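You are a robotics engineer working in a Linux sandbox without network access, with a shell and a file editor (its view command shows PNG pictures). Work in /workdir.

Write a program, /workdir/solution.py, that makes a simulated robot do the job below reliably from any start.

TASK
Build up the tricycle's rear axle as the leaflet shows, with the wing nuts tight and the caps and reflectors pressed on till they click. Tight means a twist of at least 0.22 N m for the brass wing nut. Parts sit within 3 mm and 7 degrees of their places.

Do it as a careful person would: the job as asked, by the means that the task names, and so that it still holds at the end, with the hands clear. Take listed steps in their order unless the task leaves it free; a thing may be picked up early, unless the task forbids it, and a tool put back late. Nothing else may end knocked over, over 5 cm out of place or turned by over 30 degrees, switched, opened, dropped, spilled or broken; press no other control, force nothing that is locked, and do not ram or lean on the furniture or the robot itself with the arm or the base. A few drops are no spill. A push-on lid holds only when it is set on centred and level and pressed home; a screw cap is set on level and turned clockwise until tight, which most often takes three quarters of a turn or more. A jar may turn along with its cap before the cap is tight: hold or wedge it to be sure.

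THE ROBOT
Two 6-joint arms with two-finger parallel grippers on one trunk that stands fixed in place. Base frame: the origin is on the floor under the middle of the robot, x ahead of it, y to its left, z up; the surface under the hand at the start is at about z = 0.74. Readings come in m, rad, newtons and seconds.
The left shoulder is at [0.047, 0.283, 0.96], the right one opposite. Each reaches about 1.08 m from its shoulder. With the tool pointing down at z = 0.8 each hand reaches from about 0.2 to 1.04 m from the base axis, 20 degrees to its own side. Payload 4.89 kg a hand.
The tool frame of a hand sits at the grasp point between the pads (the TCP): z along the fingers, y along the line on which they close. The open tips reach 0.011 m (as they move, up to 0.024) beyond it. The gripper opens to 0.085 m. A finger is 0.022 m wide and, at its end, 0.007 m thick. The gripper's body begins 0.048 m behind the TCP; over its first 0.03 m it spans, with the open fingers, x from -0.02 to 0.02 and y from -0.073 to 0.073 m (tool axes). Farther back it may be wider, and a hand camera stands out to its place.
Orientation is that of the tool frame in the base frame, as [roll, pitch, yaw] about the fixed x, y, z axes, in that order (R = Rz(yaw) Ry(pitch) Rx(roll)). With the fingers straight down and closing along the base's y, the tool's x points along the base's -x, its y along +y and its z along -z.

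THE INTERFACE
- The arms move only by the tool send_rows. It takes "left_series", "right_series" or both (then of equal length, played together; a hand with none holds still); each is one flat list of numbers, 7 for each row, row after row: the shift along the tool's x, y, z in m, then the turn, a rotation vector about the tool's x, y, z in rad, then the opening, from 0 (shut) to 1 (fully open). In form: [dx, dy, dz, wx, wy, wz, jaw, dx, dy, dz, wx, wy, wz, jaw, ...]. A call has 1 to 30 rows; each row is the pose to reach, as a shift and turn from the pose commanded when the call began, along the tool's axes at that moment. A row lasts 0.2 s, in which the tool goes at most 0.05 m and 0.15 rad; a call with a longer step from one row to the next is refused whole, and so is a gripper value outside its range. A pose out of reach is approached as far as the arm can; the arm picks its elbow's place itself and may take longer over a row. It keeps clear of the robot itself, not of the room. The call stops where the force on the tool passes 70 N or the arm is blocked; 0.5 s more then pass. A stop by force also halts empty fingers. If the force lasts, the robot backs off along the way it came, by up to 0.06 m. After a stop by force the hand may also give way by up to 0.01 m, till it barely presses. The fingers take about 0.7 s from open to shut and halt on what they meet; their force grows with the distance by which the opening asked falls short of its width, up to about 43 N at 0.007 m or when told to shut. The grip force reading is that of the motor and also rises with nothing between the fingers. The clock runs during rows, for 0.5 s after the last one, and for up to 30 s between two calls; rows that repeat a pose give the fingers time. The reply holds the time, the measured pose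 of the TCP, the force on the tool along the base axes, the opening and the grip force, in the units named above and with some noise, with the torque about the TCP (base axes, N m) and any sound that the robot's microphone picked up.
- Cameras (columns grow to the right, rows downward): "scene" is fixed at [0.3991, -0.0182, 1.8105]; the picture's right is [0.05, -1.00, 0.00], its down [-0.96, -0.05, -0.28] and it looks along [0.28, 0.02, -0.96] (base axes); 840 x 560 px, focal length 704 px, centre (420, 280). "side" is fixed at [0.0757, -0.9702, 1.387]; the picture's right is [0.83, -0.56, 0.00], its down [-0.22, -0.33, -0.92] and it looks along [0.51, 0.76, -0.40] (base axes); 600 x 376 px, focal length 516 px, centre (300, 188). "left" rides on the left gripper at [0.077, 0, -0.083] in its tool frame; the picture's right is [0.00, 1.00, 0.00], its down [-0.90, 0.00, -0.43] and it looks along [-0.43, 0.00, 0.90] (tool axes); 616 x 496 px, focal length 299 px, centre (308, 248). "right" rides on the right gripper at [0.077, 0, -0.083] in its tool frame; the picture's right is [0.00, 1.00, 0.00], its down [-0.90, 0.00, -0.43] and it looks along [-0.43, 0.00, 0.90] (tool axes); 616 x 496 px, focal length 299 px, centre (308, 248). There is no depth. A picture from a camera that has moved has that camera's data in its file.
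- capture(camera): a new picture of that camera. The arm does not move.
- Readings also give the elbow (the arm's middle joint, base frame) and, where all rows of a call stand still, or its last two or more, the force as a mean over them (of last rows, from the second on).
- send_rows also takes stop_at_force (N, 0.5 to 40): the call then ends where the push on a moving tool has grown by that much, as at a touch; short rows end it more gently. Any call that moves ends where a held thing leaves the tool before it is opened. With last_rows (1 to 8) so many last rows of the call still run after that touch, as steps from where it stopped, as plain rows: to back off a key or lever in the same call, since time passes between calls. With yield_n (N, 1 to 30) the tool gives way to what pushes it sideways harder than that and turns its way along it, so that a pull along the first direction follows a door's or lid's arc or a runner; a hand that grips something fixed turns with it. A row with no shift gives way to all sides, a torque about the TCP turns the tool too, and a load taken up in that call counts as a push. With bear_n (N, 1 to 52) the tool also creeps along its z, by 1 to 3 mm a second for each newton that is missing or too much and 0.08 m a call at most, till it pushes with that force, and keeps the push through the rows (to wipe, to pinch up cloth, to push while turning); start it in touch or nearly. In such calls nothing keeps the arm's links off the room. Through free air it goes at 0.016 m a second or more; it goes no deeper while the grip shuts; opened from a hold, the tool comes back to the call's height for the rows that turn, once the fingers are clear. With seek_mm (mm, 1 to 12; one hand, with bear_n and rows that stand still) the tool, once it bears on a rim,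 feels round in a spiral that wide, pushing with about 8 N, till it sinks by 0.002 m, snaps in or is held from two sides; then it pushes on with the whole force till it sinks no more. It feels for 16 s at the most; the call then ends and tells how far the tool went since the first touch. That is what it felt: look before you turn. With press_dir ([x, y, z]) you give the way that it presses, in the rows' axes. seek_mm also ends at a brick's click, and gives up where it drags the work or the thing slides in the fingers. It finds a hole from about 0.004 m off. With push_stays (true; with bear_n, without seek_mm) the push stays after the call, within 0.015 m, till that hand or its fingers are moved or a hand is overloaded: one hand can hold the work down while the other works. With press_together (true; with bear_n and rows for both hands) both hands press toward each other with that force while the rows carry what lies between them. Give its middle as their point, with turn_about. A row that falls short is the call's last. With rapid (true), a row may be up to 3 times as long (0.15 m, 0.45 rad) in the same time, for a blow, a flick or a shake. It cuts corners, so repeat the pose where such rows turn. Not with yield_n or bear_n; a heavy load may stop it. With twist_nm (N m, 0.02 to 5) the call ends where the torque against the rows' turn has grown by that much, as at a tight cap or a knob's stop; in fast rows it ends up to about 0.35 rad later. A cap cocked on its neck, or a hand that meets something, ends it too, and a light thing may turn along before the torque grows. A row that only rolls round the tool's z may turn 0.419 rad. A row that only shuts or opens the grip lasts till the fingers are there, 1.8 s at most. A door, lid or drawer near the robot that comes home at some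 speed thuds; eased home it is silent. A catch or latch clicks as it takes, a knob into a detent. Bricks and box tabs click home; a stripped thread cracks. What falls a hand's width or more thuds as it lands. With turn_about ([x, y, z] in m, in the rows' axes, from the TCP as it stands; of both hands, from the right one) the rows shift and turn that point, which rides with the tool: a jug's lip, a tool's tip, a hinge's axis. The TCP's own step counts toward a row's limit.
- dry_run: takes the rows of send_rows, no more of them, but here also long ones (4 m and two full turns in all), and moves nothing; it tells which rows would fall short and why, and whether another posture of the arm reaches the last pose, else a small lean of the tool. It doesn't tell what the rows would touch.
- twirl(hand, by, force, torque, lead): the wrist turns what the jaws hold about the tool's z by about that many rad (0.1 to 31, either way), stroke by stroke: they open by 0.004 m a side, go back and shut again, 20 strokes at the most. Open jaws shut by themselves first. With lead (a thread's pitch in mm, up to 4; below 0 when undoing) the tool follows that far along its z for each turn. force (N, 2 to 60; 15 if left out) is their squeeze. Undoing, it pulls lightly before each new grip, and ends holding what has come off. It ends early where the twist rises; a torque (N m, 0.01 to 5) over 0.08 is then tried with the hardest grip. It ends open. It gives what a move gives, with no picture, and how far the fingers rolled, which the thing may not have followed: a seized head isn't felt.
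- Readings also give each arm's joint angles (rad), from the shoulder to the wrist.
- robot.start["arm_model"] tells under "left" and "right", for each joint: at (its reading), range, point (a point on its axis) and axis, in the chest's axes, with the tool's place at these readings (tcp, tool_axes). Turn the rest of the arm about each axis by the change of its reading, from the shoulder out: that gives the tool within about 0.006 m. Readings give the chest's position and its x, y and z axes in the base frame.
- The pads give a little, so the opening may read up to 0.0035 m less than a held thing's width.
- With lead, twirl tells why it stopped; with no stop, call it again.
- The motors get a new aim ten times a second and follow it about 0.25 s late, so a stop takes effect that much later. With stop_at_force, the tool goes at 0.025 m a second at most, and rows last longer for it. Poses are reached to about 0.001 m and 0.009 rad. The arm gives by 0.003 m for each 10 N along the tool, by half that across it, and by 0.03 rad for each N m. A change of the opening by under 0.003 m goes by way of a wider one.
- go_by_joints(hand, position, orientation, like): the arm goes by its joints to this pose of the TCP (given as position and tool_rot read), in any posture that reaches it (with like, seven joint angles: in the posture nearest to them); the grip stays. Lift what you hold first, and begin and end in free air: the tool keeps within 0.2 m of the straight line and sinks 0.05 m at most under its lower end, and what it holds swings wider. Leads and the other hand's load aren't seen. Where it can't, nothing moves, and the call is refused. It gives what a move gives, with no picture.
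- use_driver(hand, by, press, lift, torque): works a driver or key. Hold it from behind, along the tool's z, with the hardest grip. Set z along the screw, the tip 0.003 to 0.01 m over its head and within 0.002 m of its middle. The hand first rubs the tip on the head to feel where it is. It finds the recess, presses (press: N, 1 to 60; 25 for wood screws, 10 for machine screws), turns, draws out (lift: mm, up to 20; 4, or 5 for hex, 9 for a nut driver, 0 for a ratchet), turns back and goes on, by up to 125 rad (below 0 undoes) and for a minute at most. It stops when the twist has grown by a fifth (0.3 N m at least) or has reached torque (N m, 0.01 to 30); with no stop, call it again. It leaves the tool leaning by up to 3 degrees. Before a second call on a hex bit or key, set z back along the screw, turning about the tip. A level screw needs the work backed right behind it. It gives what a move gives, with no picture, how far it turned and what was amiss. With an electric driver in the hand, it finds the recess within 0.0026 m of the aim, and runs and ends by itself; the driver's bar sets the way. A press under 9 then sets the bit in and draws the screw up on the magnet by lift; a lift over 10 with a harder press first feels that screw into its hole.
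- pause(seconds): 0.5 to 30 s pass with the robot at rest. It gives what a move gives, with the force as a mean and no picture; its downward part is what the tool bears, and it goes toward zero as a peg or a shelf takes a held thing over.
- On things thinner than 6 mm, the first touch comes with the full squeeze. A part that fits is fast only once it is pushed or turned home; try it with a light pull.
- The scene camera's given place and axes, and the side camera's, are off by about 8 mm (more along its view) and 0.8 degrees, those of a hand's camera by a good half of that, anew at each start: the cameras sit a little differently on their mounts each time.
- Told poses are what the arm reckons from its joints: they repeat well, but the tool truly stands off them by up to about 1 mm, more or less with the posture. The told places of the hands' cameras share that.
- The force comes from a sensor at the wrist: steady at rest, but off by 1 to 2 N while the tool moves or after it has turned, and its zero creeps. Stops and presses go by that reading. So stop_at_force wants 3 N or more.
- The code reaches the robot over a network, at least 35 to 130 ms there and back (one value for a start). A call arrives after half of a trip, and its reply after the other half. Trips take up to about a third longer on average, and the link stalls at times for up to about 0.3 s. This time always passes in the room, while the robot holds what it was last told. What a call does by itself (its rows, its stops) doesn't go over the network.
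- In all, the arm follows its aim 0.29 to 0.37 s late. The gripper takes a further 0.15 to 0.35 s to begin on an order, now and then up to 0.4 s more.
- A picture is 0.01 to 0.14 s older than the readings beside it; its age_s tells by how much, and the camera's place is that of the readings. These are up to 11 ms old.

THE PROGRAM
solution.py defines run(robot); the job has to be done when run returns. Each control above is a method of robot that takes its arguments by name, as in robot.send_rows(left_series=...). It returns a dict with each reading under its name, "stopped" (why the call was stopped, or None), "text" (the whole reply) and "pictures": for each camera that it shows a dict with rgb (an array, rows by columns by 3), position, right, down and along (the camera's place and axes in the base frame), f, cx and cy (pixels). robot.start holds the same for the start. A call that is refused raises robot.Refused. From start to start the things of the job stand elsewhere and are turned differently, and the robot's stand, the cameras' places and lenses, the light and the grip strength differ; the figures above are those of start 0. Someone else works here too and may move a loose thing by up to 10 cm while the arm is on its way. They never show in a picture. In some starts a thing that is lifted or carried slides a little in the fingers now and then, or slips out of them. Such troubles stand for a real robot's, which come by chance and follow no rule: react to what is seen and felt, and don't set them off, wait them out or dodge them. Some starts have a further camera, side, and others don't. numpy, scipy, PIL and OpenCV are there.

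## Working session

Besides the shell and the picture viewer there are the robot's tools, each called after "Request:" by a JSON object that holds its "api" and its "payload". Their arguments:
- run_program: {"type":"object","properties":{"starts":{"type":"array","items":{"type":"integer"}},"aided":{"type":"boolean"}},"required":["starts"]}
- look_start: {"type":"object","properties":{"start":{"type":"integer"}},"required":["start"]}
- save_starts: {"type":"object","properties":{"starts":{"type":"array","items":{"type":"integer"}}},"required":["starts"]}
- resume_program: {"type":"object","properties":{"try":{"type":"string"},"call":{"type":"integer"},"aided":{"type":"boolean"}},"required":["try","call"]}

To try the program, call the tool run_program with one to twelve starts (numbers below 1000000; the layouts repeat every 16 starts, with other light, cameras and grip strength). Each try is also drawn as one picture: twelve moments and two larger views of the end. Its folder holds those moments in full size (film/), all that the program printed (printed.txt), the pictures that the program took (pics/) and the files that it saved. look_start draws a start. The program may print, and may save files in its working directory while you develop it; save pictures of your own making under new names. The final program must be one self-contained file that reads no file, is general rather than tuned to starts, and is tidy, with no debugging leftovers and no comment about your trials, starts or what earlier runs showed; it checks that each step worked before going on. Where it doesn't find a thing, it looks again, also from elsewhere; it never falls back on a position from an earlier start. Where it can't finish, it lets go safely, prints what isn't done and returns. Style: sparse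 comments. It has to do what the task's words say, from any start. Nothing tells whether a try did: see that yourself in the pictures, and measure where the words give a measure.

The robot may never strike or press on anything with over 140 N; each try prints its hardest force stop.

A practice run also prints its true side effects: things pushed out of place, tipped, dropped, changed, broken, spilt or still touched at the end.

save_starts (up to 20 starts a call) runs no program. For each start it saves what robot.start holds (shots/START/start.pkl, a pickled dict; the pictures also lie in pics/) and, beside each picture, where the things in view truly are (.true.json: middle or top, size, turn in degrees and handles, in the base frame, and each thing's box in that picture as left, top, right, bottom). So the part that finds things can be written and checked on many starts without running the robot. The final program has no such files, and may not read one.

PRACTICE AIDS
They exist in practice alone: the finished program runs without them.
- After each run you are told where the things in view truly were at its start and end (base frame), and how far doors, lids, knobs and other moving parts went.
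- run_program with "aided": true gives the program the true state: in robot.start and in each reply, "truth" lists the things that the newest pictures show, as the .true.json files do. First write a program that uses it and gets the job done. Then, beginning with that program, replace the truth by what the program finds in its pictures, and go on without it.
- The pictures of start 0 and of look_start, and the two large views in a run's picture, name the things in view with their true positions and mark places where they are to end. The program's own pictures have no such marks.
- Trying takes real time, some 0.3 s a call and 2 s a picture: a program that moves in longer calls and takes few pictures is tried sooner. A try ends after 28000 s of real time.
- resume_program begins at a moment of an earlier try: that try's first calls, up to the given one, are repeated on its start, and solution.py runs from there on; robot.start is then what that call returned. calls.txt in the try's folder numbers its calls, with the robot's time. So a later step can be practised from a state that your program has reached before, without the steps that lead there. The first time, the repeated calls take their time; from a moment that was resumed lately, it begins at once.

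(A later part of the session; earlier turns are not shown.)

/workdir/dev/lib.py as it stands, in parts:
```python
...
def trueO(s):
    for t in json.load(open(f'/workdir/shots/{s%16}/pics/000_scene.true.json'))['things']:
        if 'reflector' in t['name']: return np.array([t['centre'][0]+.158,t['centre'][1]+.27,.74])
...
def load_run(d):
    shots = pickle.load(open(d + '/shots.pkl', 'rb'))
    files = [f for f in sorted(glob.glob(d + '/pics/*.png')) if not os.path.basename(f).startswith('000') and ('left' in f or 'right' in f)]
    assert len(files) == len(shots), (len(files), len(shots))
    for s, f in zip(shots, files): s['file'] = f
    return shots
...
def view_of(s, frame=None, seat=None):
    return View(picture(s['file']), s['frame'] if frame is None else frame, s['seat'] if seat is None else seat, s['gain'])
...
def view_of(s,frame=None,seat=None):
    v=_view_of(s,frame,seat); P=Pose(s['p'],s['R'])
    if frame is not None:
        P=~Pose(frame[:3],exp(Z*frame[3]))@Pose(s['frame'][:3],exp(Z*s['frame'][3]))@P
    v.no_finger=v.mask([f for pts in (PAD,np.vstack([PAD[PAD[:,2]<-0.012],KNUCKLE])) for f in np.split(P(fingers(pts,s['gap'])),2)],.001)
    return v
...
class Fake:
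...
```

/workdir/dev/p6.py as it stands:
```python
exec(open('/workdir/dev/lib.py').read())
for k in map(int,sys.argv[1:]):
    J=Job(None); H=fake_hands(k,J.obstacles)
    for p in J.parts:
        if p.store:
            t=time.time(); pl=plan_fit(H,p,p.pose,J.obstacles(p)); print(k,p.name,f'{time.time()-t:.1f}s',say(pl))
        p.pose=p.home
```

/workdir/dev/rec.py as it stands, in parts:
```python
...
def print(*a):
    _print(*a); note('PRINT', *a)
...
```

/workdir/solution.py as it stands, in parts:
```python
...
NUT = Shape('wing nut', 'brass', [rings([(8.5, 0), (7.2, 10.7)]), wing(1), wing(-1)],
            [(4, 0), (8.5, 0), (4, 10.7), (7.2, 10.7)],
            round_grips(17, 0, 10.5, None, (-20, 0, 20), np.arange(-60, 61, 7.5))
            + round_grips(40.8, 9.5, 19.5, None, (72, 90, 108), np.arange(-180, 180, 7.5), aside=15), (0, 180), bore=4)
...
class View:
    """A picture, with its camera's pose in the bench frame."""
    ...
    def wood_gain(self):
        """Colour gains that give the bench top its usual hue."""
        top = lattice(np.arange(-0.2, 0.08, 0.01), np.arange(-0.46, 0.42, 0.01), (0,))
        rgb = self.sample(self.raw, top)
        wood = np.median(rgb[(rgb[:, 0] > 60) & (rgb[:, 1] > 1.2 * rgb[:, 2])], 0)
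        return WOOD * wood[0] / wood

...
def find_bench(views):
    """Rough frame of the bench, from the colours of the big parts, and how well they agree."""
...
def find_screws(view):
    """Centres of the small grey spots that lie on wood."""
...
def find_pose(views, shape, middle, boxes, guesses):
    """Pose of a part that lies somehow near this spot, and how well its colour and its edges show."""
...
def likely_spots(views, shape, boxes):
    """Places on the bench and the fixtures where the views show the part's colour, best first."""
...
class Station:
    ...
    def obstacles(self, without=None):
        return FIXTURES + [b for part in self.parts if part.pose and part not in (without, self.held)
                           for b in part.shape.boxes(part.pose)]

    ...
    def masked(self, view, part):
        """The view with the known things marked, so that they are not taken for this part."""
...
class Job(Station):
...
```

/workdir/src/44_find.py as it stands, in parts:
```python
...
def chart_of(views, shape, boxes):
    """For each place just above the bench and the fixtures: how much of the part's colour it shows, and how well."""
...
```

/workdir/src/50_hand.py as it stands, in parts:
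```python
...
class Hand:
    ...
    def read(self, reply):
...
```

```bash
cd /workdir && cat dev/p4.py; python - <<'E'
exec(open('/workdir/dev/lib.py').read())
print({k:trueO(k)[:2].round(2).tolist() for k in range(16)})
E
(python dev/p6.py 3 4 > v/p6a.txt &  python dev/p6.py 2 7 13 14 15 > v/p6b.txt; wait); cat v/p6a.txt | cut -c1-150 | sed -E 's/ +/ /g'; awk '{for(i=1;i<=NF;i++) if($i ~ /s$/ && $(i+1)+0>3.9 || $i=="NONE") {print; break}}' v/p6b.txt | sed -E 's/ +/ /g'
```

```text
exec(open('/workdir/dev/lib.py').read())
N=pickle.load(open('v/nuts.pkl','rb'))
for (k,i),P in N.items():
    P=Pose(*P)
    if angle(P.z,Z)<60: continue
    J=Job(None); H=fake_hands(k,J.obstacles); n=J.parts[13]; P=P.shifted(-Z*distance(P(NUT.points),FIXTURES).min())
    now=J.obstacles()
    for p in J.parts[:13]: p.pose=p.home
    later=J.obstacles()
    for step in range(3):
        t=time.time(); pl=plan_next(H,n,P,later) or plan_detour(H,n,P,now,later)
        print(k,(P.p*1e3).round(),P.z.round(1),f'{time.time()-t:.0f}s',say(pl),pl and (pl.end.p*1e3).round(), pl and round(angle(pl.end.z,Z)),flush=True)
        if not pl or angle(pl.end.z,Z)<40: break
        P=pl.end
{0: [0.8, 0.04], 1: [0.8, -0.01], 2: [0.8, 0.04], 3: [0.9, 0.14], 4: [0.85, 0.14], 5: [0.8, 0.09], 6: [0.8, 0.04], 7: [0.8, 0.04], 8: [0.8, 0.04], 9: [0.8, 0.14], 10: [0.8, 0.04], 11: [0.8, 0.09], 12: [0.8, 0.04], 13: [0.8, 0.04], 14: [0.85, 0.09], 15: [0.8, 0.04]}
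3 right spacer 0.7s 5.5 right w17 slant -90 off [-4. 0. 20.72] z [-0. 0. -1.] [ 0.26 0. -0.97] turn 15 spare 68 20
3 left spacer 0.6s 3.5 left w17 slant -90 off [-4. 0. 20.72] z [ 0. -0. -1.] turn 0 spare 203 57
3 left washer 1.5s 0.3 left w28 slant -75 off [-0. 0. 19.09] z [ 0. -0.26 -0.97] turn 0 spare 233 72
3 right washer 1.9s 0.9 right w28 slant -75 off [ 4. 0. 20.09] z [ 0.25 0.26 -0.93] turn 0 spare 184 53
3 right wheel 0.1s 0.4 right w22 slant -117 off [-0. 0. 75.] z [ 0.26 -0. -0.97] turn 0 spare 75 38
3 left wheel 0.1s 0.2 left w22 slant -180 off [ 0. 0. 75.] z [ 0.26 0. -0.97] turn 0 spare 99 136
3 left washer 1.5s 0.6 left w28 slant -75 off [-0. 0. 19.09] z [ 0. -0.26 -0.97] turn 0 spare 239 75
3 right washer 1.6s 1.2 right w28 slant -75 off [-0. 0. 19.09] z [-0. 0.26 -0.97] turn 0 spare 153 12
3 right linch pin 1.9s 4.2 right w9 slant 15 off [-1.54 0. 33.23] z [ 0. 0.26 -0.97] turn 0 spare 175 13
3 left linch pin 2.3s 4.3 left w9 slant 15 off [ 2.46 0. 33.23] z [-0. -0.26 -0.97] turn 0 spare 37 72
3 left cap 0.4s 0.7 left w26 slant -90 off [ 1.5 0. 19.24] z [ 0. -0. -1.] turn 0 spare 235 69
3 right cap 0.6s 1.4 right w26 slant -75 off [ 1.45 0. 18.86] z [-0. 0.26 -0.97] turn 0 spare 174 20
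3 left tread 0.3s 3.8 left w56 slant -0 off [ 0. 0. 16.88] z [ 0. 0. -1.] turn 0 spare 224 27
3 right reflector 0.3s 1.3 right w25 slant -75 off [-3.52 0. 19.19] z [ 0.26 0. -0.97] turn 0 spare 289 45
3 left reflector 0.5s 2.2 left w25 slant -75 off [-3.52 0. 19.19] z [ 0.26 0. -0.97] turn 0 spare 102 175
4 right spacer 0.7s 4.3 right w17 slant -90 off [-4. 0. 20.72] z [-0. 0. -1.] turn 0 spare 108 3
4 left spacer 0.6s 3.4 left w17 slant -90 off [-4. 0. 20.72] z [ 0. -0. -1.] turn 0 spare 251 106
4 left washer 1.7s 0.2 left w28 slant -75 off [-0. 0. 19.09] z [ 0. -0.26 -0.97] turn 0 spare 283 121
4 right washer 2.0s 0.4 right w28 slant -75 off [-0. 0. 19.09] z [-0. 0.26 -0.97] turn 0 spare 176 42
4 right wheel 0.2s 0.2 right w22 slant -117 off [-0. 0. 75.] z [ 0.26 -0. -0.97] turn 0 spare 124 81
4 left wheel 0.1s 0.0 left w22 slant -180 off [ 0. 0. 75.] z [ 0. 0. -1.] turn 0 spare 63 99
4 left washer 1.5s 0.6 left w28 slant -75 off [-0. 0. 19.09] z [ 0. -0.26 -0.97] turn 0 spare 289 125
4 right washer 1.8s 0.7 right w28 slant -75 off [-0. 0. 19.09] z [-0. 0.26 -0.97] turn 0 spare 197 58
4 right linch pin 2.2s 3.5 right w9 slant 15 off [ 2.46 0. 33.23] z [ 0. 0.26 -0.97] turn 0 spare 224 58
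4 left linch pin 2.7s 4.2 left w9 slant 15 off [ 2.46 0. 33.23] z [-0. -0.26 -0.97] turn 0 spare 79 121
4 left cap 0.5s 0.6 left w26 slant -90 off [ 1.5 0. 19.24] z [ 0. -0. -1.] turn 0 spare 286 119
4 right cap 0.7s 0.8 right w26 slant -90 off [ 1.5 0. 19.24] z [-0. 0. -1.] turn 0 spare 186 36
4 left tread 0.4s 3.5 left w56 slant -0 off [ 0. 0. 16.88] z [ 0. 0. -1.] turn 0 spare 275 74
4 right reflector 0.4s 1.3 right w25 slant -75 off [-3.52 0. 19.19] z [ 0.26 0. -0.97] turn 0 spare 338 86
4 left reflector 0.6s 1.6 right w25 slant -75 off [-3.52 0. 19.19] z [ 0.26 0. -0.97] turn 0 spare 295 23
2 left linch pin 2.4s 4.2 left w9 slant 15 off [ 2.46 0. 33.23] z [-0. -0.26 -0.97] turn 0 spare 55 158
7 left linch pin 2.6s 4.2 left w9 slant 15 off [ 2.46 0. 33.23] z [-0. -0.26 -0.97] turn 0 spare 55 158
13 left linch pin 2.5s 4.2 left w9 slant 15 off [ 2.46 0. 33.23] z [-0. -0.26 -0.97] turn 0 spare 55 158
14 left linch pin 2.6s 4.2 left w9 slant 15 off [ 2.46 0. 33.23] z [-0. -0.26 -0.97] turn 0 spare 49 117
15 left linch pin 2.5s 4.2 left w9 slant 15 off [ 2.46 0. 33.23] z [-0. -0.26 -0.97] turn 0 spare 55 158
```

```bash
cd /workdir && cat src/*.py dev/rec.py > solution.py && python -c "import ast;ast.parse(open('solution.py').read())" && python - <<'E'
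exec(open('/workdir/dev/lib.py').read())
S=load_run('runs/018_start104'); J=Job(None); V=[J.masked(view_of(s),J.parts[13]) for s in S[:10]]
t=time.time(); c=chart_of(V,NUT,J.obstacles()); print([(round(a,2),b*1e3) for a,b in likely_spots(c,NUT)],time.time()-t)
print(find_pose([J.masked(view_of(s),J.parts[13]) for s in S[10:13]],NUT,likely_spots(c,NUT)[0][1],J.obstacles(),[])[1:])
r=Fake(3); print(find_bench([View(r.start['pictures'][n]) for n in ('scene','left','right')]), len(find_screws(V[0])), V[0].wood_gain())
E
```

```text
[(np.float64(0.68), array([ -48., -408.,   12.])), (np.float64(0.66), array([  -8., -164.,   12.])), (np.float64(0.36), array([-140., -112.,   12.])), (np.float64(0.3), array([-140.,  -76.,   12.])), (np.float64(0.26), array([-144.,   80.,   12.])), (np.float64(0.19), array([-108., -380.,   12.])), (np.float64(0.17), array([-152.,  136.,   12.])), (np.float64(0.13), array([ 112., -556.,   12.])), (np.float64(0.12), array([-140., -156.,   12.]))] 0.6785266399383545
(np.float64(0.9141161362565836), np.float64(0.6798725147796864))
(array([ 0.89,  0.15,  0.74, -0.  ]), np.float32(0.7282364)) 3 [1.   1.05 1.17]
```

Request:
{"api": "run_program", "payload": {"starts": [112,113,114,115,116,117,118,119,120,121,122,123], "aided": true}}

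```text
start 112: the program crashed; ended at 6 s after 3 calls; force stops 0; side effects: none; picture: runs/019_start112/film.png
truly, at the start (base frame, m): axle spacer middle [0.643, 0.08, 0.757], turned 0.0 degrees; axle washer middle [0.643, 0.13, 0.763], turned 0.0 degrees; axle washer middle [0.643, 0.17, 0.763], turned 0.0 degrees; repainted wheel middle [0.85, 0.39, 0.82], turned 0.0 degrees; linch pin middle [0.7, -0.235, 0.772], turned -90.0 degrees; axle spacer middle [0.643, 0.0, 0.757], turned 0.0 degrees; axle washer middle [0.643, -0.05, 0.763], turned 0.0 degrees; axle washer middle [0.643, -0.09, 0.763], turned 0.0 degrees; repainted wheel middle [0.85, -0.31, 0.82], turned 0.0 degrees; linch pin middle [0.7, -0.335, 0.772], turned -90.0 degrees; rubber tread middle [0.66, 0.365, 0.764], turned -90.0 degrees; axle cap middle [0.643, 0.22, 0.762], turned 0.0 degrees; tail reflector middle [0.642, -0.23, 0.761], turned -90.0 degrees; brass wing nut middle [0.821, -0.148, 0.751], turned 147.0 degrees; axle cap middle [0.643, -0.14, 0.762], turned 0.0 degrees; tail reflector middle [0.642, -0.34, 0.761], turned -90.0 degrees
truly, at the end (base frame, m): axle spacer middle [0.643, 0.08, 0.757], turned 0.0 degrees; axle washer middle [0.643, 0.13, 0.763], turned 0.0 degrees; axle washer middle [0.643, 0.17, 0.763], turned 0.0 degrees; repainted wheel middle [0.85, 0.39, 0.82], turned 0.0 degrees; linch pin middle [0.7, -0.235, 0.772], turned -90.0 degrees; axle spacer middle [0.643, 0.0, 0.757], turned 0.0 degrees; axle washer middle [0.643, -0.05, 0.763], turned 0.0 degrees; axle washer middle [0.643, -0.09, 0.763], turned 0.0 degrees; repainted wheel middle [0.85, -0.31, 0.82], turned 0.0 degrees; linch pin middle [0.7, -0.335, 0.772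], turned -90.0 degrees; rubber tread middle [0.66, 0.365, 0.764], turned -90.0 degrees; axle cap middle [0.643, 0.22, 0.762], turned 0.0 degrees; tail reflector middle [0.642, -0.23, 0.761], turned -90.0 degrees; brass wing nut middle [0.821, -0.148, 0.751], turned 147.0 degrees; axle cap middle [0.643, -0.14, 0.762], turned 0.0 degrees; tail reflector middle [0.642, -0.34, 0.761], turned -90.0 degrees
Traceback (most recent call last):
  File "solution.py", line 1549, in run
    step()
    ~~~~^^
  File "solution.py", line 1272, in run
    views = self.get_bearings()
  File "solution.py", line 1189, in get_bearings
    return [view for hand in self.hands for view in self.use(hand).calibrate()]
                                                    ~~~~~~~~~~~~~~~~~~~~~~~~^^
  File "solution.py", line 1593, in _calibrate
    r = _cal(self); note('frame', self.name, self.frame * 1e3, self.seat * 1e3); return r
  File "solution.py", line 958, in calibrate
    view.balance(self.gain)
    ^^^^^^^^^^^^
AttributeError: 'View' object has no attribute 'balance'

start 113: the program crashed; ended at 6 s after 3 calls; force stops 0; side effects: none; picture: runs/019_start113/film.png
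truly, at the start (base frame, m): axle spacer middle [0.643, 0.03, 0.757], turned 0.0 degrees; axle washer middle [0.643, 0.08, 0.763], turned 0.0 degrees; axle washer middle [0.643, 0.12, 0.763], turned 0.0 degrees; repainted wheel middle [0.85, 0.34, 0.82], turned 0.0 degrees; linch pin middle [0.7, -0.285, 0.772], turned -90.0 degrees; axle spacer middle [0.643, -0.05, 0.757], turned 0.0 degrees; axle washer middle [0.643, -0.1, 0.763], turned 0.0 degrees; axle washer middle [0.643, -0.14, 0.763], turned 0.0 degrees; repainted wheel middle [0.85, -0.36, 0.82], turned 0.0 degrees; linch pin middle [0.7, -0.385, 0.772], turned -90.0 degrees; rubber tread middle [0.66, 0.315, 0.764], turned -90.0 degrees; axle cap middle [0.643, 0.17, 0.762], turned 0.0 degrees; tail reflector middle [0.642, -0.28, 0.761], turned -90.0 degrees; brass wing nut middle [0.819, -0.165, 0.751], turned -175.0 degrees; axle cap middle [0.643, -0.19, 0.762], turned 0.0 degrees; tail reflector middle [0.642, -0.39, 0.761], turned -90.0 degrees
truly, at the end (base frame, m): axle spacer middle [0.643, 0.03, 0.757], turned 0.0 degrees; axle washer middle [0.643, 0.08, 0.763], turned 0.0 degrees; axle washer middle [0.643, 0.12, 0.763], turned 0.0 degrees; repainted wheel middle [0.85, 0.34, 0.82], turned 0.0 degrees; linch pin middle [0.7, -0.285, 0.772], turned -90.0 degrees; axle spacer middle [0.643, -0.05, 0.757], turned 0.0 degrees; axle washer middle [0.643, -0.1, 0.763], turned 0.0 degrees; axle washer middle [0.643, -0.14, 0.763], turned 0.0 degrees; repainted wheel middle [0.85, -0.36, 0.82], turned 0.0 degrees; linch pin middle [0.7, -0.385, 0.772], turned -90.0 degrees; rubber tread middle [0.66, 0.315, 0.764], turned -90.0 degrees; axle cap middle [0.643, 0.17, 0.762], turned 0.0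 degrees; tail reflector middle [0.642, -0.28, 0.761], turned -90.0 degrees; brass wing nut middle [0.819, -0.165, 0.751], turned -175.0 degrees; axle cap middle [0.643, -0.19, 0.762], turned 0.0 degrees; tail reflector middle [0.642, -0.39, 0.761], turned -90.0 degrees
Traceback (most recent call last):
  File "solution.py", line 1549, in run
    step()
    ~~~~^^
  File "solution.py", line 1272, in run
    views = self.get_bearings()
  File "solution.py", line 1189, in get_bearings
    return [view for hand in self.hands for view in self.use(hand).calibrate()]
                                                    ~~~~~~~~~~~~~~~~~~~~~~~~^^
  File "solution.py", line 1593, in _calibrate
    r = _cal(self); note('frame', self.name, self.frame * 1e3, self.seat * 1e3); return r
  File "solution.py", line 958, in calibrate
    view.balance(self.gain)
    ^^^^^^^^^^^^
AttributeError: 'View' object has no attribute 'balance'

start 114: the program crashed; ended at 6 s after 3 calls; force stops 0; side effects: none; picture: runs/019_start114/film.png
truly, at the start (base frame, m): axle spacer middle [0.643, 0.08, 0.757], turned 0.0 degrees; axle washer middle [0.643, 0.13, 0.763], turned 0.0 degrees; axle washer middle [0.643, 0.17, 0.763], turned 0.0 degrees; repainted wheel middle [0.85, 0.39, 0.82], turned 0.0 degrees; linch pin middle [0.7, -0.235, 0.772], turned -90.0 degrees; axle spacer middle [0.643, 0.0, 0.757], turned 0.0 degrees; axle washer middle [0.643, -0.05, 0.763], turned 0.0 degrees; axle washer middle [0.643, -0.09, 0.763], turned 0.0 degrees; repainted wheel middle [0.85, -0.31, 0.82], turned 0.0 degrees; linch pin middle [0.7, -0.335, 0.772], turned -90.0 degrees; rubber tread middle [0.66, 0.365, 0.764], turned -90.0 degrees; axle cap middle [0.643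, 0.219, 0.762], turned 0.0 degrees; tail reflector middle [0.642, -0.23, 0.761], turned -90.0 degrees; brass wing nut middle [0.978, -0.221, 0.751], turned 31.0 degrees; axle cap middle [0.643, -0.14, 0.762], turned 0.0 degrees; tail reflector middle [0.642, -0.34, 0.761], turned -90.0 degrees
truly, at the end (base frame, m): axle spacer middle [0.643, 0.08, 0.757], turned 0.0 degrees; axle washer middle [0.643, 0.13, 0.763], turned 0.0 degrees; axle washer middle [0.643, 0.17, 0.763], turned 0.0 degrees; repainted wheel middle [0.85, 0.39, 0.82], turned 0.0 degrees; linch pin middle [0.7, -0.235, 0.772], turned -90.0 degrees; axle spacer middle [0.643, 0.0, 0.757], turned 0.0 degrees; axle washer middle [0.643, -0.05, 0.763], turned 0.0 degrees; axle washer middle [0.643, -0.09, 0.763], turned 0.0 degrees; repainted wheel middle [0.85, -0.31, 0.82], turned 0.0 degrees; linch pin middle [0.7, -0.335, 0.772], turned -90.0 degrees; rubber tread middle [0.66, 0.365, 0.764], turned -90.0 degrees; axle cap middle [0.643, 0.219, 0.762], turned 0.0 degrees; tail reflector middle [0.642, -0.23, 0.761], turned -90.0 degrees; brass wing nut middle [0.978, -0.221, 0.751], turned 31.0 degrees; axle cap middle [0.643, -0.14, 0.762], turned 0.0 degrees; tail reflector middle [0.642, -0.34, 0.761], turned -90.0 degrees
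Traceback (most recent call last):
  File "solution.py", line 1549, in run
    step()
    ~~~~^^
  File "solution.py", line 1272, in run
    views = self.get_bearings()
  File "solution.py", line 1189, in get_bearings
    return [view for hand in self.hands for view in self.use(hand).calibrate()]
                                                    ~~~~~~~~~~~~~~~~~~~~~~~~^^
  File "solution.py", line 1593, in _calibrate
    r = _cal(self); note('frame', self.name, self.frame * 1e3, self.seat * 1e3); return r
  File "solution.py", line 958, in calibrate
    view.balance(self.gain)
    ^^^^^^^^^^^^
AttributeError: 'View' object has no attribute 'balance'

start 115: the program crashed; ended at 6 s after 3 calls; force stops 0; side effects: none; picture: runs/019_start115/film.png
truly, at the start (base frame, m): axle spacer middle [0.743, 0.18, 0.757], turned 0.0 degrees; axle washer middle [0.743, 0.23, 0.763], turned 0.0 degrees; axle washer middle [0.743, 0.27, 0.763], turned 0.0 degrees; repainted wheel middle [0.95, 0.49, 0.82], turned 0.0 degrees; linch pin middle [0.8, -0.135, 0.772], turned -90.0 degrees; axle spacer middle [0.743, 0.1, 0.757], turned 0.0 degrees; axle washer middle [0.743, 0.05, 0.763], turned 0.0 degrees; axle washer middle [0.743, 0.01, 0.763], turned 0.0 degrees; repainted wheel middle [0.95, -0.21, 0.82], turned 0.0 degrees; linch pin middle [0.8, -0.235, 0.772], turned -90.0 degrees; rubber tread middle [0.76, 0.465, 0.764], turned -90.0 degrees; axle cap middle [0.743, 0.319, 0.762], turned 0.0 degrees; tail reflector middle [0.742, -0.13, 0.761], turned -90.0 degrees; brass wing nut middle [0.819, -0.005, 0.751], turned -106.0 degrees; axle cap middle [0.743, -0.04, 0.762], turned 0.0 degrees; tail reflector middle [0.742, -0.24, 0.761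], turned -90.0 degrees
truly, at the end (base frame, m): axle spacer middle [0.743, 0.18, 0.757], turned 0.0 degrees; axle washer middle [0.743, 0.23, 0.763], turned 0.0 degrees; axle washer middle [0.743, 0.27, 0.763], turned 0.0 degrees; repainted wheel middle [0.95, 0.49, 0.82], turned 0.0 degrees; linch pin middle [0.8, -0.135, 0.772], turned -90.0 degrees; axle spacer middle [0.743, 0.1, 0.757], turned 0.0 degrees; axle washer middle [0.743, 0.05, 0.763], turned 0.0 degrees; axle washer middle [0.743, 0.01, 0.763], turned 0.0 degrees; repainted wheel middle [0.95, -0.21, 0.82], turned 0.0 degrees; linch pin middle [0.8, -0.235, 0.772], turned -90.0 degrees; rubber tread middle [0.76, 0.465, 0.764], turned -90.0 degrees; axle cap middle [0.743, 0.319, 0.762], turned 0.0 degrees; tail reflector middle [0.742, -0.13, 0.761], turned -90.0 degrees; brass wing nut middle [0.819, -0.005, 0.751], turned -106.0 degrees; axle cap middle [0.743, -0.04, 0.762], turned 0.0 degrees; tail reflector middle [0.742, -0.24, 0.761], turned -90.0 degrees
Traceback (most recent call last):
  File "solution.py", line 1549, in run
    step()
    ~~~~^^
  File "solution.py", line 1272, in run
    views = self.get_bearings()
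  File "solution.py", line 1189, in get_bearings
    return [view for hand in self.hands for view in self.use(hand).calibrate()]
                                                    ~~~~~~~~~~~~~~~~~~~~~~~~^^
  File "solution.py", line 1593, in _calibrate
    r = _cal(self); note('frame', self.name, self.frame * 1e3, self.seat * 1e3); return r
  File "solution.py", line 958, in calibrate
    view.balance(self.gain)
    ^^^^^^^^^^^^
AttributeError: 'View' object has no attribute 'balance'

start 116: the program crashed; ended at 6 s after 3 calls; force stops 0; side effects: none; picture: runs/019_start116/film.png
truly, at the start (base frame, m): axle spacer middle [0.693, 0.18, 0.757], turned 0.0 degrees; axle washer middle [0.693, 0.23, 0.763], turned 0.0 degrees; axle washer middle [0.693, 0.27, 0.763], turned 0.0 degrees; repainted wheel middle [0.9, 0.49, 0.82], turned 0.0 degrees; linch pin middle [0.75, -0.135, 0.772], turned -90.0 degrees; axle spacer middle [0.693, 0.1, 0.757], turned 0.0 degrees; axle washer middle [0.693, 0.05, 0.763], turned 0.0 degrees; axle washer middle [0.693, 0.01, 0.763], turned 0.0 degrees; repainted wheel middle [0.9, -0.21, 0.82], turned 0.0 degrees; linch pin middle [0.75, -0.235, 0.772], turned -90.0 degrees; rubber tread middle [0.71, 0.465, 0.764], turned -90.0 degrees; axle cap middle [0.693, 0.319, 0.762], turned 0.0 degrees; tail reflector middle [0.692, -0.13, 0.761], turned -90.0 degrees; brass wing nut middle [0.636, -0.164, 0.747], turned 103.0 degrees; axle cap middle [0.693, -0.04, 0.762], turned 0.0 degrees; tail reflector middle [0.692, -0.24, 0.761], turned -90.0 degrees
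truly, at the end (base frame, m): axle spacer middle [0.693, 0.18, 0.757], turned 0.0 degrees; axle washer middle [0.693, 0.23, 0.763], turned 0.0 degrees; axle washer middle [0.693, 0.27, 0.763], turned 0.0 degrees; repainted wheel middle [0.9, 0.49, 0.82], turned 0.0 degrees; linch pin middle [0.75, -0.135, 0.772], turned -90.0 degrees; axle spacer middle [0.693, 0.1, 0.757], turned 0.0 degrees; axle washer middle [0.693, 0.05, 0.763], turned 0.0 degrees; axle washer middle [0.693, 0.01, 0.763], turned 0.0 degrees; repainted wheel middle [0.9, -0.21, 0.82], turned 0.0 degrees; linch pin middle [0.75, -0.235, 0.772], turned -90.0 degrees; rubber tread middle [0.71, 0.465, 0.764], turned -90.0 degrees; axle cap middle [0.693, 0.319, 0.762], turned 0.0 degrees; tail reflector middle [0.692, -0.13, 0.761], turned -90.0 degrees; brass wing nut middle [0.636, -0.164, 0.747], turned 103.0 degrees; axle cap middle [0.693, -0.04, 0.762], turned 0.0 degrees; tail reflector middle [0.692, -0.24, 0.761], turned -90.0 degrees
Traceback (most recent call last):
  File "solution.py", line 1549, in run
    step()
    ~~~~^^
  File "solution.py", line 1272, in run
    views = self.get_bearings()
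  File "solution.py", line 1189, in get_bearings
    return [view for hand in self.hands for view in self.use(hand).calibrate()]
                                                    ~~~~~~~~~~~~~~~~~~~~~~~~^^
  File "solution.py", line 1593, in _calibrate
    r = _cal(self); note('frame', self.name, self.frame * 1e3, self.seat * 1e3); return r
  File "solution.py", line 958, in calibrate
    view.balance(self.gain)
    ^^^^^^^^^^^^
AttributeError: 'View' object has no attribute 'balance'

start 117: the program crashed; ended at 6 s after 3 calls; force stops 0; side effects: none; picture: runs/019_start117/film.png
truly, at the start (base frame, m): axle spacer middle [0.643, 0.13, 0.757], turned 0.0 degrees; axle washer middle [0.643, 0.18, 0.763], turned 0.0 degrees; axle washer middle [0.643, 0.22, 0.763], turned 0.0 degrees; repainted wheel middle [0.85, 0.44, 0.82], turned 0.0 degrees; linch pin middle [0.7, -0.185, 0.772], turned -90.0 degrees; axle spacer middle [0.643, 0.05, 0.757], turned 0.0 degrees; axle washer middle [0.643, 0.0, 0.763], turned 0.0 degrees; axle washer middle [0.643, -0.04, 0.763], turned 0.0 degrees; repainted wheel middle [0.85, -0.26, 0.82], turned 0.0 degrees; linch pin middle [0.7, -0.285, 0.772], turned -90.0 degrees; rubber tread middle [0.66, 0.415, 0.764], turned -90.0 degrees; axle cap middle [0.643, 0.269, 0.762], turned 0.0 degrees; tail reflector middle [0.642, -0.18, 0.761], turned -90.0 degrees; brass wing nut middle [0.854, -0.119, 0.751], turned -112.0 degrees; axle cap middle [0.643, -0.09, 0.762], turned 0.0 degrees; tail reflector middle [0.642, -0.29, 0.761], turned -90.0 degrees
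truly, at the end (base frame, m): axle spacer middle [0.643, 0.13, 0.757], turned 0.0 degrees; axle washer middle [0.643, 0.18, 0.763], turned 0.0 degrees; axle washer middle [0.643, 0.22, 0.763], turned 0.0 degrees; repainted wheel middle [0.85, 0.44, 0.82], turned 0.0 degrees; linch pin middle [0.7, -0.185, 0.772], turned -90.0 degrees; axle spacer middle [0.643, 0.05, 0.757], turned 0.0 degrees; axle washer middle [0.643, 0.0, 0.763], turned 0.0 degrees; axle washer middle [0.643, -0.04, 0.763], turned 0.0 degrees; repainted wheel middle [0.85, -0.26, 0.82], turned 0.0 degrees; linch pin middle [0.7, -0.285, 0.772], turned -90.0 degrees; rubber tread middle [0.66, 0.415, 0.764], turned -90.0 degrees; axle cap middle [0.643, 0.269, 0.762], turned 0.0 degrees; tail reflector middle [0.642, -0.18, 0.761], turned -90.0 degrees; brass wing nut middle [0.854, -0.119, 0.751], turned -112.0 degrees; axle cap middle [0.643, -0.09, 0.762], turned 0.0 degrees; tail reflector middle [0.642, -0.29, 0.761], turned -90.0 degrees
Traceback (most recent call last):
  File "solution.py", line 1549, in run
    step()
    ~~~~^^
  File "solution.py", line 1272, in run
    views = self.get_bearings()
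  File "solution.py", line 1189, in get_bearings
    return [view for hand in self.hands for view in self.use(hand).calibrate()]
                                                    ~~~~~~~~~~~~~~~~~~~~~~~~^^
  File "solution.py", line 1593, in _calibrate
    r = _cal(self); note('frame', self.name, self.frame * 1e3, self.seat * 1e3); return r
  File "solution.py", line 958, in calibrate
    view.balance(self.gain)
    ^^^^^^^^^^^^
AttributeError: 'View' object has no attribute 'balance'

start 118: the program crashed; ended at 6 s after 3 calls; force stops 0; side effects: none; picture: runs/019_start118/film.png
truly, at the start (base frame, m): axle spacer middle [0.643, 0.08, 0.757], turned 0.0 degrees; axle washer middle [0.643, 0.13, 0.763], turned 0.0 degrees; axle washer middle [0.643, 0.17, 0.763], turned 0.0 degrees; repainted wheel middle [0.85, 0.39, 0.82], turned 0.0 degrees; linch pin middle [0.7, -0.235, 0.772], turned -90.0 degrees; axle spacer middle [0.643, 0.0, 0.757], turned 0.0 degrees; axle washer middle [0.643, -0.05, 0.763], turned 0.0 degrees; axle washer middle [0.643, -0.09, 0.763], turned 0.0 degrees; repainted wheel middle [0.85, -0.31, 0.82], turned 0.0 degrees; linch pin middle [0.7, -0.335, 0.772], turned -90.0 degrees; rubber tread middle [0.66, 0.365, 0.764], turned -90.0 degrees; axle cap middle [0.643, 0.219, 0.762], turned 0.0 degrees; tail reflector middle [0.642, -0.23, 0.761], turned -90.0 degrees; brass wing nut middle [0.703, -0.174, 0.747], turned 175.0 degrees; axle cap middle [0.643, -0.14, 0.762], turned 0.0 degrees; tail reflector middle [0.642, -0.34, 0.761], turned -90.0 degrees
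truly, at the end (base frame, m): axle spacer middle [0.643, 0.08, 0.757], turned 0.0 degrees; axle washer middle [0.643, 0.13, 0.763], turned 0.0 degrees; axle washer middle [0.643, 0.17, 0.763], turned 0.0 degrees; repainted wheel middle [0.85, 0.39, 0.82], turned 0.0 degrees; linch pin middle [0.7, -0.235, 0.772], turned -90.0 degrees; axle spacer middle [0.643, 0.0, 0.757], turned 0.0 degrees; axle washer middle [0.643, -0.05, 0.763], turned 0.0 degrees; axle washer middle [0.643, -0.09, 0.763], turned 0.0 degrees; repainted wheel middle [0.85, -0.31, 0.82], turned 0.0 degrees; linch pin middle [0.7, -0.335, 0.772], turned -90.0 degrees; rubber tread middle [0.66, 0.365, 0.764], turned -90.0 degrees; axle cap middle [0.643, 0.219, 0.762], turned 0.0 degrees; tail reflector middle [0.642, -0.23, 0.761], turned -90.0 degrees; brass wing nut middle [0.703, -0.174, 0.747], turned 175.0 degrees; axle cap middle [0.643, -0.14, 0.762], turned 0.0 degrees; tail reflector middle [0.642, -0.34, 0.761], turned -90.0 degrees
Traceback (most recent call last):
  File "solution.py", line 1549, in run
    step()
    ~~~~^^
  File "solution.py", line 1272, in run
    views = self.get_bearings()
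  File "solution.py", line 1189, in get_bearings
    return [view for hand in self.hands for view in self.use(hand).calibrate()]
                                                    ~~~~~~~~~~~~~~~~~~~~~~~~^^
  File "solution.py", line 1593, in _calibrate
    r = _cal(self); note('frame', self.name, self.frame * 1e3, self.seat * 1e3); return r
  File "solution.py", line 958, in calibrate
    view.balance(self.gain)
    ^^^^^^^^^^^^
AttributeError: 'View' object has no attribute 'balance'

start 119: the program crashed; ended at 6 s after 3 calls; force stops 0; side effects: none; picture: runs/019_start119/film.png
truly, at the start (base frame, m): axle spacer middle [0.643, 0.08, 0.757], turned 0.0 degrees; axle washer middle [0.643, 0.13, 0.763], turned 0.0 degrees; axle washer middle [0.643, 0.17, 0.763], turned 0.0 degrees; repainted wheel middle [0.85, 0.39, 0.82], turned 0.0 degrees; linch pin middle [0.7, -0.235, 0.772], turned -90.0 degrees; axle spacer middle [0.643, 0.0, 0.757], turned 0.0 degrees; axle washer middle [0.643, -0.05, 0.763], turned 0.0 degrees; axle washer middle [0.643, -0.09, 0.763], turned 0.0 degrees; repainted wheel middle [0.85, -0.31, 0.82], turned 0.0 degrees; linch pin middle [0.7, -0.335, 0.772], turned -90.0 degrees; rubber tread middle [0.66, 0.365, 0.764], turned -90.0 degrees; axle cap middle [0.643, 0.219, 0.762], turned 0.0 degrees; tail reflector middle [0.642, -0.23, 0.761], turned -90.0 degrees; brass wing nut middle [0.622, -0.394, 0.751], turned 46.0 degrees; axle cap middle [0.643, -0.14, 0.762], turned 0.0 degrees; tail reflector middle [0.642, -0.34, 0.761], turned -90.0 degrees
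truly, at the end (base frame, m): axle spacer middle [0.643, 0.08, 0.757], turned 0.0 degrees; axle washer middle [0.643, 0.13, 0.763], turned 0.0 degrees; axle washer middle [0.643, 0.17, 0.763], turned 0.0 degrees; repainted wheel middle [0.85, 0.39, 0.82], turned 0.0 degrees; linch pin middle [0.7, -0.235, 0.772], turned -90.0 degrees; axle spacer middle [0.643, 0.0, 0.757], turned 0.0 degrees; axle washer middle [0.643, -0.05, 0.763], turned 0.0 degrees; axle washer middle [0.643, -0.09, 0.763], turned 0.0 degrees; repainted wheel middle [0.85, -0.31, 0.82], turned 0.0 degrees; linch pin middle [0.7, -0.335, 0.772], turned -90.0 degrees; rubber tread middle [0.66, 0.365, 0.764], turned -90.0 degrees; axle cap middle [0.643, 0.219, 0.762], turned 0.0 degrees; tail reflector middle [0.642, -0.23, 0.761], turned -90.0 degrees; brass wing nut middle [0.622, -0.394, 0.751], turned 46.0 degrees; axle cap middle [0.643, -0.14, 0.762], turned 0.0 degrees; tail reflector middle [0.642, -0.34, 0.761], turned -90.0 degrees
Traceback (most recent call last):
  File "solution.py", line 1549, in run
    step()
    ~~~~^^
  File "solution.py", line 1272, in run
    views = self.get_bearings()
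  File "solution.py", line 1189, in get_bearings
    return [view for hand in self.hands for view in self.use(hand).calibrate()]
                                                    ~~~~~~~~~~~~~~~~~~~~~~~~^^
  File "solution.py", line 1593, in _calibrate
    r = _cal(self); note('frame', self.name, self.frame * 1e3, self.seat * 1e3); return r
  File "solution.py", line 958, in calibrate
    view.balance(self.gain)
    ^^^^^^^^^^^^
AttributeError: 'View' object has no attribute 'balance'

start 120: the program crashed; ended at 6 s after 3 calls; force stops 0; side effects: none; picture: runs/019_start120/film.png
truly, at the start (base frame, m): axle spacer middle [0.643, 0.08, 0.757], turned 0.0 degrees; axle washer middle [0.643, 0.13, 0.763], turned 0.0 degrees; axle washer middle [0.643, 0.17, 0.763], turned 0.0 degrees; repainted wheel middle [0.85, 0.39, 0.82], turned 0.0 degrees; linch pin middle [0.7, -0.235, 0.772], turned -90.0 degrees; axle spacer middle [0.643, 0.0, 0.757], turned 0.0 degrees; axle washer middle [0.643, -0.05, 0.763], turned 0.0 degrees; axle washer middle [0.643, -0.09, 0.763], turned 0.0 degrees; repainted wheel middle [0.85, -0.31, 0.82], turned 0.0 degrees; linch pin middle [0.7, -0.335, 0.772], turned -90.0 degrees; rubber tread middle [0.66, 0.365, 0.764], turned -90.0 degrees; axle cap middle [0.643, 0.22, 0.762], turned 0.0 degrees; tail reflector middle [0.642, -0.23, 0.761], turned -90.0 degrees; brass wing nut middle [0.73, -0.387, 0.748], turned 27.0 degrees; axle cap middle [0.643, -0.14, 0.762], turned 0.0 degrees; tail reflector middle [0.642, -0.34, 0.761], turned -90.0 degrees
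truly, at the end (base frame, m): axle spacer middle [0.643, 0.08, 0.757], turned 0.0 degrees; axle washer middle [0.643, 0.13, 0.763], turned 0.0 degrees; axle washer middle [0.643, 0.17, 0.763], turned 0.0 degrees; repainted wheel middle [0.85, 0.39, 0.82], turned 0.0 degrees; linch pin middle [0.7, -0.235, 0.772], turned -90.0 degrees; axle spacer middle [0.643, 0.0, 0.757], turned 0.0 degrees; axle washer middle [0.643, -0.05, 0.763], turned 0.0 degrees; axle washer middle [0.643, -0.09, 0.763], turned 0.0 degrees; repainted wheel middle [0.85, -0.31, 0.82], turned 0.0 degrees; linch pin middle [0.7, -0.335, 0.772], turned -90.0 degrees; rubber tread middle [0.66, 0.365, 0.764], turned -90.0 degrees; axle cap middle [0.643, 0.22, 0.762], turned 0.0 degrees; tail reflector middle [0.642, -0.23, 0.761], turned -90.0 degrees; brass wing nut middle [0.73, -0.387, 0.748], turned 27.0 degrees; axle cap middle [0.643, -0.14, 0.762], turned 0.0 degrees; tail reflector middle [0.642, -0.34, 0.761], turned -90.0 degrees
Traceback (most recent call last):
  File "solution.py", line 1549, in run
    step()
    ~~~~^^
  File "solution.py", line 1272, in run
    views = self.get_bearings()
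  File "solution.py", line 1189, in get_bearings
    return [view for hand in self.hands for view in self.use(hand).calibrate()]
                                                    ~~~~~~~~~~~~~~~~~~~~~~~~^^
  File "solution.py", line 1593, in _calibrate
    r = _cal(self); note('frame', self.name, self.frame * 1e3, self.seat * 1e3); return r
  File "solution.py", line 958, in calibrate
    view.balance(self.gain)
    ^^^^^^^^^^^^
AttributeError: 'View' object has no attribute 'balance'

start 121: the program crashed; ended at 6 s after 3 calls; force stops 0; side effects: none; picture: runs/019_start121/film.png
truly, at the start (base frame, m): axle spacer middle [0.643, 0.18, 0.757], turned 0.0 degrees; axle washer middle [0.643, 0.23, 0.763], turned 0.0 degrees; axle washer middle [0.643, 0.27, 0.763], turned 0.0 degrees; repainted wheel middle [0.85, 0.49, 0.82], turned 0.0 degrees; linch pin middle [0.7, -0.135, 0.772], turned -90.0 degrees; axle spacer middle [0.643, 0.1, 0.757], turned 0.0 degrees; axle washer middle [0.643, 0.05, 0.763], turned 0.0 degrees; axle washer middle [0.643, 0.01, 0.763], turned 0.0 degrees; repainted wheel middle [0.85, -0.21, 0.82], turned 0.0 degrees; linch pin middle [0.7, -0.235, 0.772], turned -90.0 degrees; rubber tread middle [0.66, 0.465, 0.764], turned -90.0 degrees; axle cap middle [0.643, 0.319, 0.762], turned 0.0 degrees; tail reflector middle [0.642, -0.13, 0.761], turned -90.0 degrees; brass wing nut middle [0.649, -0.091, 0.75], turned -3.0 degrees; axle cap middle [0.643, -0.04, 0.762], turned 0.0 degrees; tail reflector middle [0.642, -0.24, 0.761], turned -90.0 degrees
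truly, at the end (base frame, m): axle spacer middle [0.643, 0.18, 0.757], turned 0.0 degrees; axle washer middle [0.643, 0.23, 0.763], turned 0.0 degrees; axle washer middle [0.643, 0.27, 0.763], turned 0.0 degrees; repainted wheel middle [0.85, 0.49, 0.82], turned 0.0 degrees; linch pin middle [0.7, -0.135, 0.772], turned -90.0 degrees; axle spacer middle [0.643, 0.1, 0.757], turned 0.0 degrees; axle washer middle [0.643, 0.05, 0.763], turned 0.0 degrees; axle washer middle [0.643, 0.01, 0.763], turned 0.0 degrees; repainted wheel middle [0.85, -0.21, 0.82], turned 0.0 degrees; linch pin middle [0.7, -0.235, 0.772], turned -90.0 degrees; rubber tread middle [0.66, 0.465, 0.764], turned -90.0 degrees; axle cap middle [0.643, 0.319, 0.762], turned 0.0 degrees; tail reflector middle [0.642, -0.13, 0.761], turned -90.0 degrees; brass wing nut middle [0.649, -0.091, 0.75], turned -3.0 degrees; axle cap middle [0.643, -0.04, 0.762], turned 0.0 degrees; tail reflector middle [0.642, -0.24, 0.761], turned -90.0 degrees
Traceback (most recent call last):
  File "solution.py", line 1549, in run
    step()
    ~~~~^^
  File "solution.py", line 1272, in run
    views = self.get_bearings()
  File "solution.py", line 1189, in get_bearings
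    return [view for hand in self.hands for view in self.use(hand).calibrate()]
                                                    ~~~~~~~~~~~~~~~~~~~~~~~~^^
  File "solution.py", line 1593, in _calibrate
    r = _cal(self); note('frame', self.name, self.frame * 1e3, self.seat * 1e3); return r
  File "solution.py", line 958, in calibrate
    view.balance(self.gain)
    ^^^^^^^^^^^^
AttributeError: 'View' object has no attribute 'balance'

start 122: the program crashed; ended at 6 s after 3 calls; force stops 0; side effects: none; picture: runs/019_start122/film.png
truly, at the start (base frame, m): axle spacer middle [0.643, 0.08, 0.757], turned 0.0 degrees; axle washer middle [0.643, 0.13, 0.763], turned 0.0 degrees; axle washer middle [0.643, 0.17, 0.763], turned 0.0 degrees; repainted wheel middle [0.85, 0.39, 0.82], turned 0.0 degrees; linch pin middle [0.7, -0.235, 0.772], turned -90.0 degrees; axle spacer middle [0.643, 0.0, 0.757], turned 0.0 degrees; axle washer middle [0.643, -0.05, 0.763], turned 0.0 degrees; axle washer middle [0.643, -0.09, 0.763], turned 0.0 degrees; repainted wheel middle [0.85, -0.31, 0.82], turned 0.0 degrees; linch pin middle [0.7, -0.335, 0.772], turned -90.0 degrees; rubber tread middle [0.66, 0.365, 0.764], turned -90.0 degrees; axle cap middle [0.643, 0.22, 0.762], turned 0.0 degrees; tail reflector middle [0.642, -0.23, 0.761], turned -90.0 degrees; brass wing nut middle [0.954, -0.24, 0.751], turned -1.0 degrees; axle cap middle [0.643, -0.14, 0.762], turned 0.0 degrees; tail reflector middle [0.642, -0.34, 0.761], turned -90.0 degrees
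truly, at the end (base frame, m): axle spacer middle [0.643, 0.08, 0.757], turned 0.0 degrees; axle washer middle [0.643, 0.13, 0.763], turned 0.0 degrees; axle washer middle [0.643, 0.17, 0.763], turned 0.0 degrees; repainted wheel middle [0.85, 0.39, 0.82], turned 0.0 degrees; linch pin middle [0.7, -0.235, 0.772], turned -90.0 degrees; axle spacer middle [0.643, 0.0, 0.757], turned 0.0 degrees; axle washer middle [0.643, -0.05, 0.763], turned 0.0 degrees; axle washer middle [0.643, -0.09, 0.763], turned 0.0 degrees; repainted wheel middle [0.85, -0.31, 0.82], turned 0.0 degrees; linch pin middle [0.7, -0.335, 0.772], turned -90.0 degrees; rubber tread middle [0.66, 0.365, 0.764], turned -90.0 degrees; axle cap middle [0.643, 0.22, 0.762], turned 0.0 degrees; tail reflector middle [0.642, -0.23, 0.761], turned -90.0 degrees; brass wing nut middle [0.954, -0.24, 0.751], turned -1.0 degrees; axle cap middle [0.643, -0.14, 0.762], turned 0.0 degrees; tail reflector middle [0.642, -0.34, 0.761], turned -90.0 degrees
Traceback (most recent call last):
  File "solution.py", line 1549, in run
    step()
    ~~~~^^
  File "solution.py", line 1272, in run
    views = self.get_bearings()
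  File "solution.py", line 1189, in get_bearings
    return [view for hand in self.hands for view in self.use(hand).calibrate()]
                                                    ~~~~~~~~~~~~~~~~~~~~~~~~^^
  File "solution.py", line 1593, in _calibrate
    r = _cal(self); note('frame', self.name, self.frame * 1e3, self.seat * 1e3); return r
  File "solution.py", line 958, in calibrate
    view.balance(self.gain)
    ^^^^^^^^^^^^
AttributeError: 'View' object has no attribute 'balance'

start 123: the program crashed; ended at 6 s after 3 calls; force stops 0; side effects: none; picture: runs/019_start123/film.png
truly, at the start (base frame, m): axle spacer middle [0.643, 0.13, 0.757], turned 0.0 degrees; axle washer middle [0.643, 0.18, 0.763], turned 0.0 degrees; axle washer middle [0.643, 0.22, 0.763], turned 0.0 degrees; repainted wheel middle [0.85, 0.44, 0.82], turned 0.0 degrees; linch pin middle [0.7, -0.185, 0.772], turned -90.0 degrees; axle spacer middle [0.643, 0.05, 0.757], turned 0.0 degrees; axle washer middle [0.643, 0.0, 0.763], turned 0.0 degrees; axle washer middle [0.643, -0.04, 0.763], turned 0.0 degrees; repainted wheel middle [0.85, -0.26, 0.82], turned 0.0 degrees; linch pin middle [0.7, -0.285, 0.772], turned -90.0 degrees; rubber tread middle [0.66, 0.415, 0.764], turned -90.0 degrees; axle cap middle [0.643, 0.269, 0.762], turned 0.0 degrees; tail reflector middle [0.642, -0.18, 0.761], turned -90.0 degrees; brass wing nut middle [0.818, -0.335, 0.751], turned -60.0 degrees; axle cap middle [0.643, -0.09, 0.762], turned 0.0 degrees; tail reflector middle [0.642, -0.29, 0.761], turned -90.0 degrees
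truly, at the end (base frame, m): axle spacer middle [0.643, 0.13, 0.757], turned 0.0 degrees; axle washer middle [0.643, 0.18, 0.763], turned 0.0 degrees; axle washer middle [0.643, 0.22, 0.763], turned 0.0 degrees; repainted wheel middle [0.85, 0.44, 0.82], turned 0.0 degrees; linch pin middle [0.7, -0.185, 0.772], turned -90.0 degrees; axle spacer middle [0.643, 0.05, 0.757], turned 0.0 degrees; axle washer middle [0.643, 0.0, 0.763], turned 0.0 degrees; axle washer middle [0.643, -0.04, 0.763], turned 0.0 degrees; repainted wheel middle [0.85, -0.26, 0.82], turned 0.0 degrees; linch pin middle [0.7, -0.285, 0.772], turned -90.0 degrees; rubber tread middle [0.66, 0.415, 0.764], turned -90.0 degrees; axle cap middle [0.643, 0.269, 0.762], turned 0.0 degrees; tail reflector middle [0.642, -0.18, 0.761], turned -90.0 degrees; brass wing nut middle [0.818, -0.335, 0.751], turned -60.0 degrees; axle cap middle [0.643, -0.09, 0.762], turned 0.0 degrees; tail reflector middle [0.642, -0.29, 0.761], turned -90.0 degrees
Traceback (most recent call last):
  File "solution.py", line 1549, in run
    step()
    ~~~~^^
  File "solution.py", line 1272, in run
    views = self.get_bearings()
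  File "solution.py", line 1189, in get_bearings
    return [view for hand in self.hands for view in self.use(hand).calibrate()]
                                                    ~~~~~~~~~~~~~~~~~~~~~~~~^^
  File "solution.py", line 1593, in _calibrate
    r = _cal(self); note('frame', self.name, self.frame * 1e3, self.seat * 1e3); return r
  File "solution.py", line 958, in calibrate
    view.balance(self.gain)
    ^^^^^^^^^^^^
AttributeError: 'View' object has no attribute 'balance'
```

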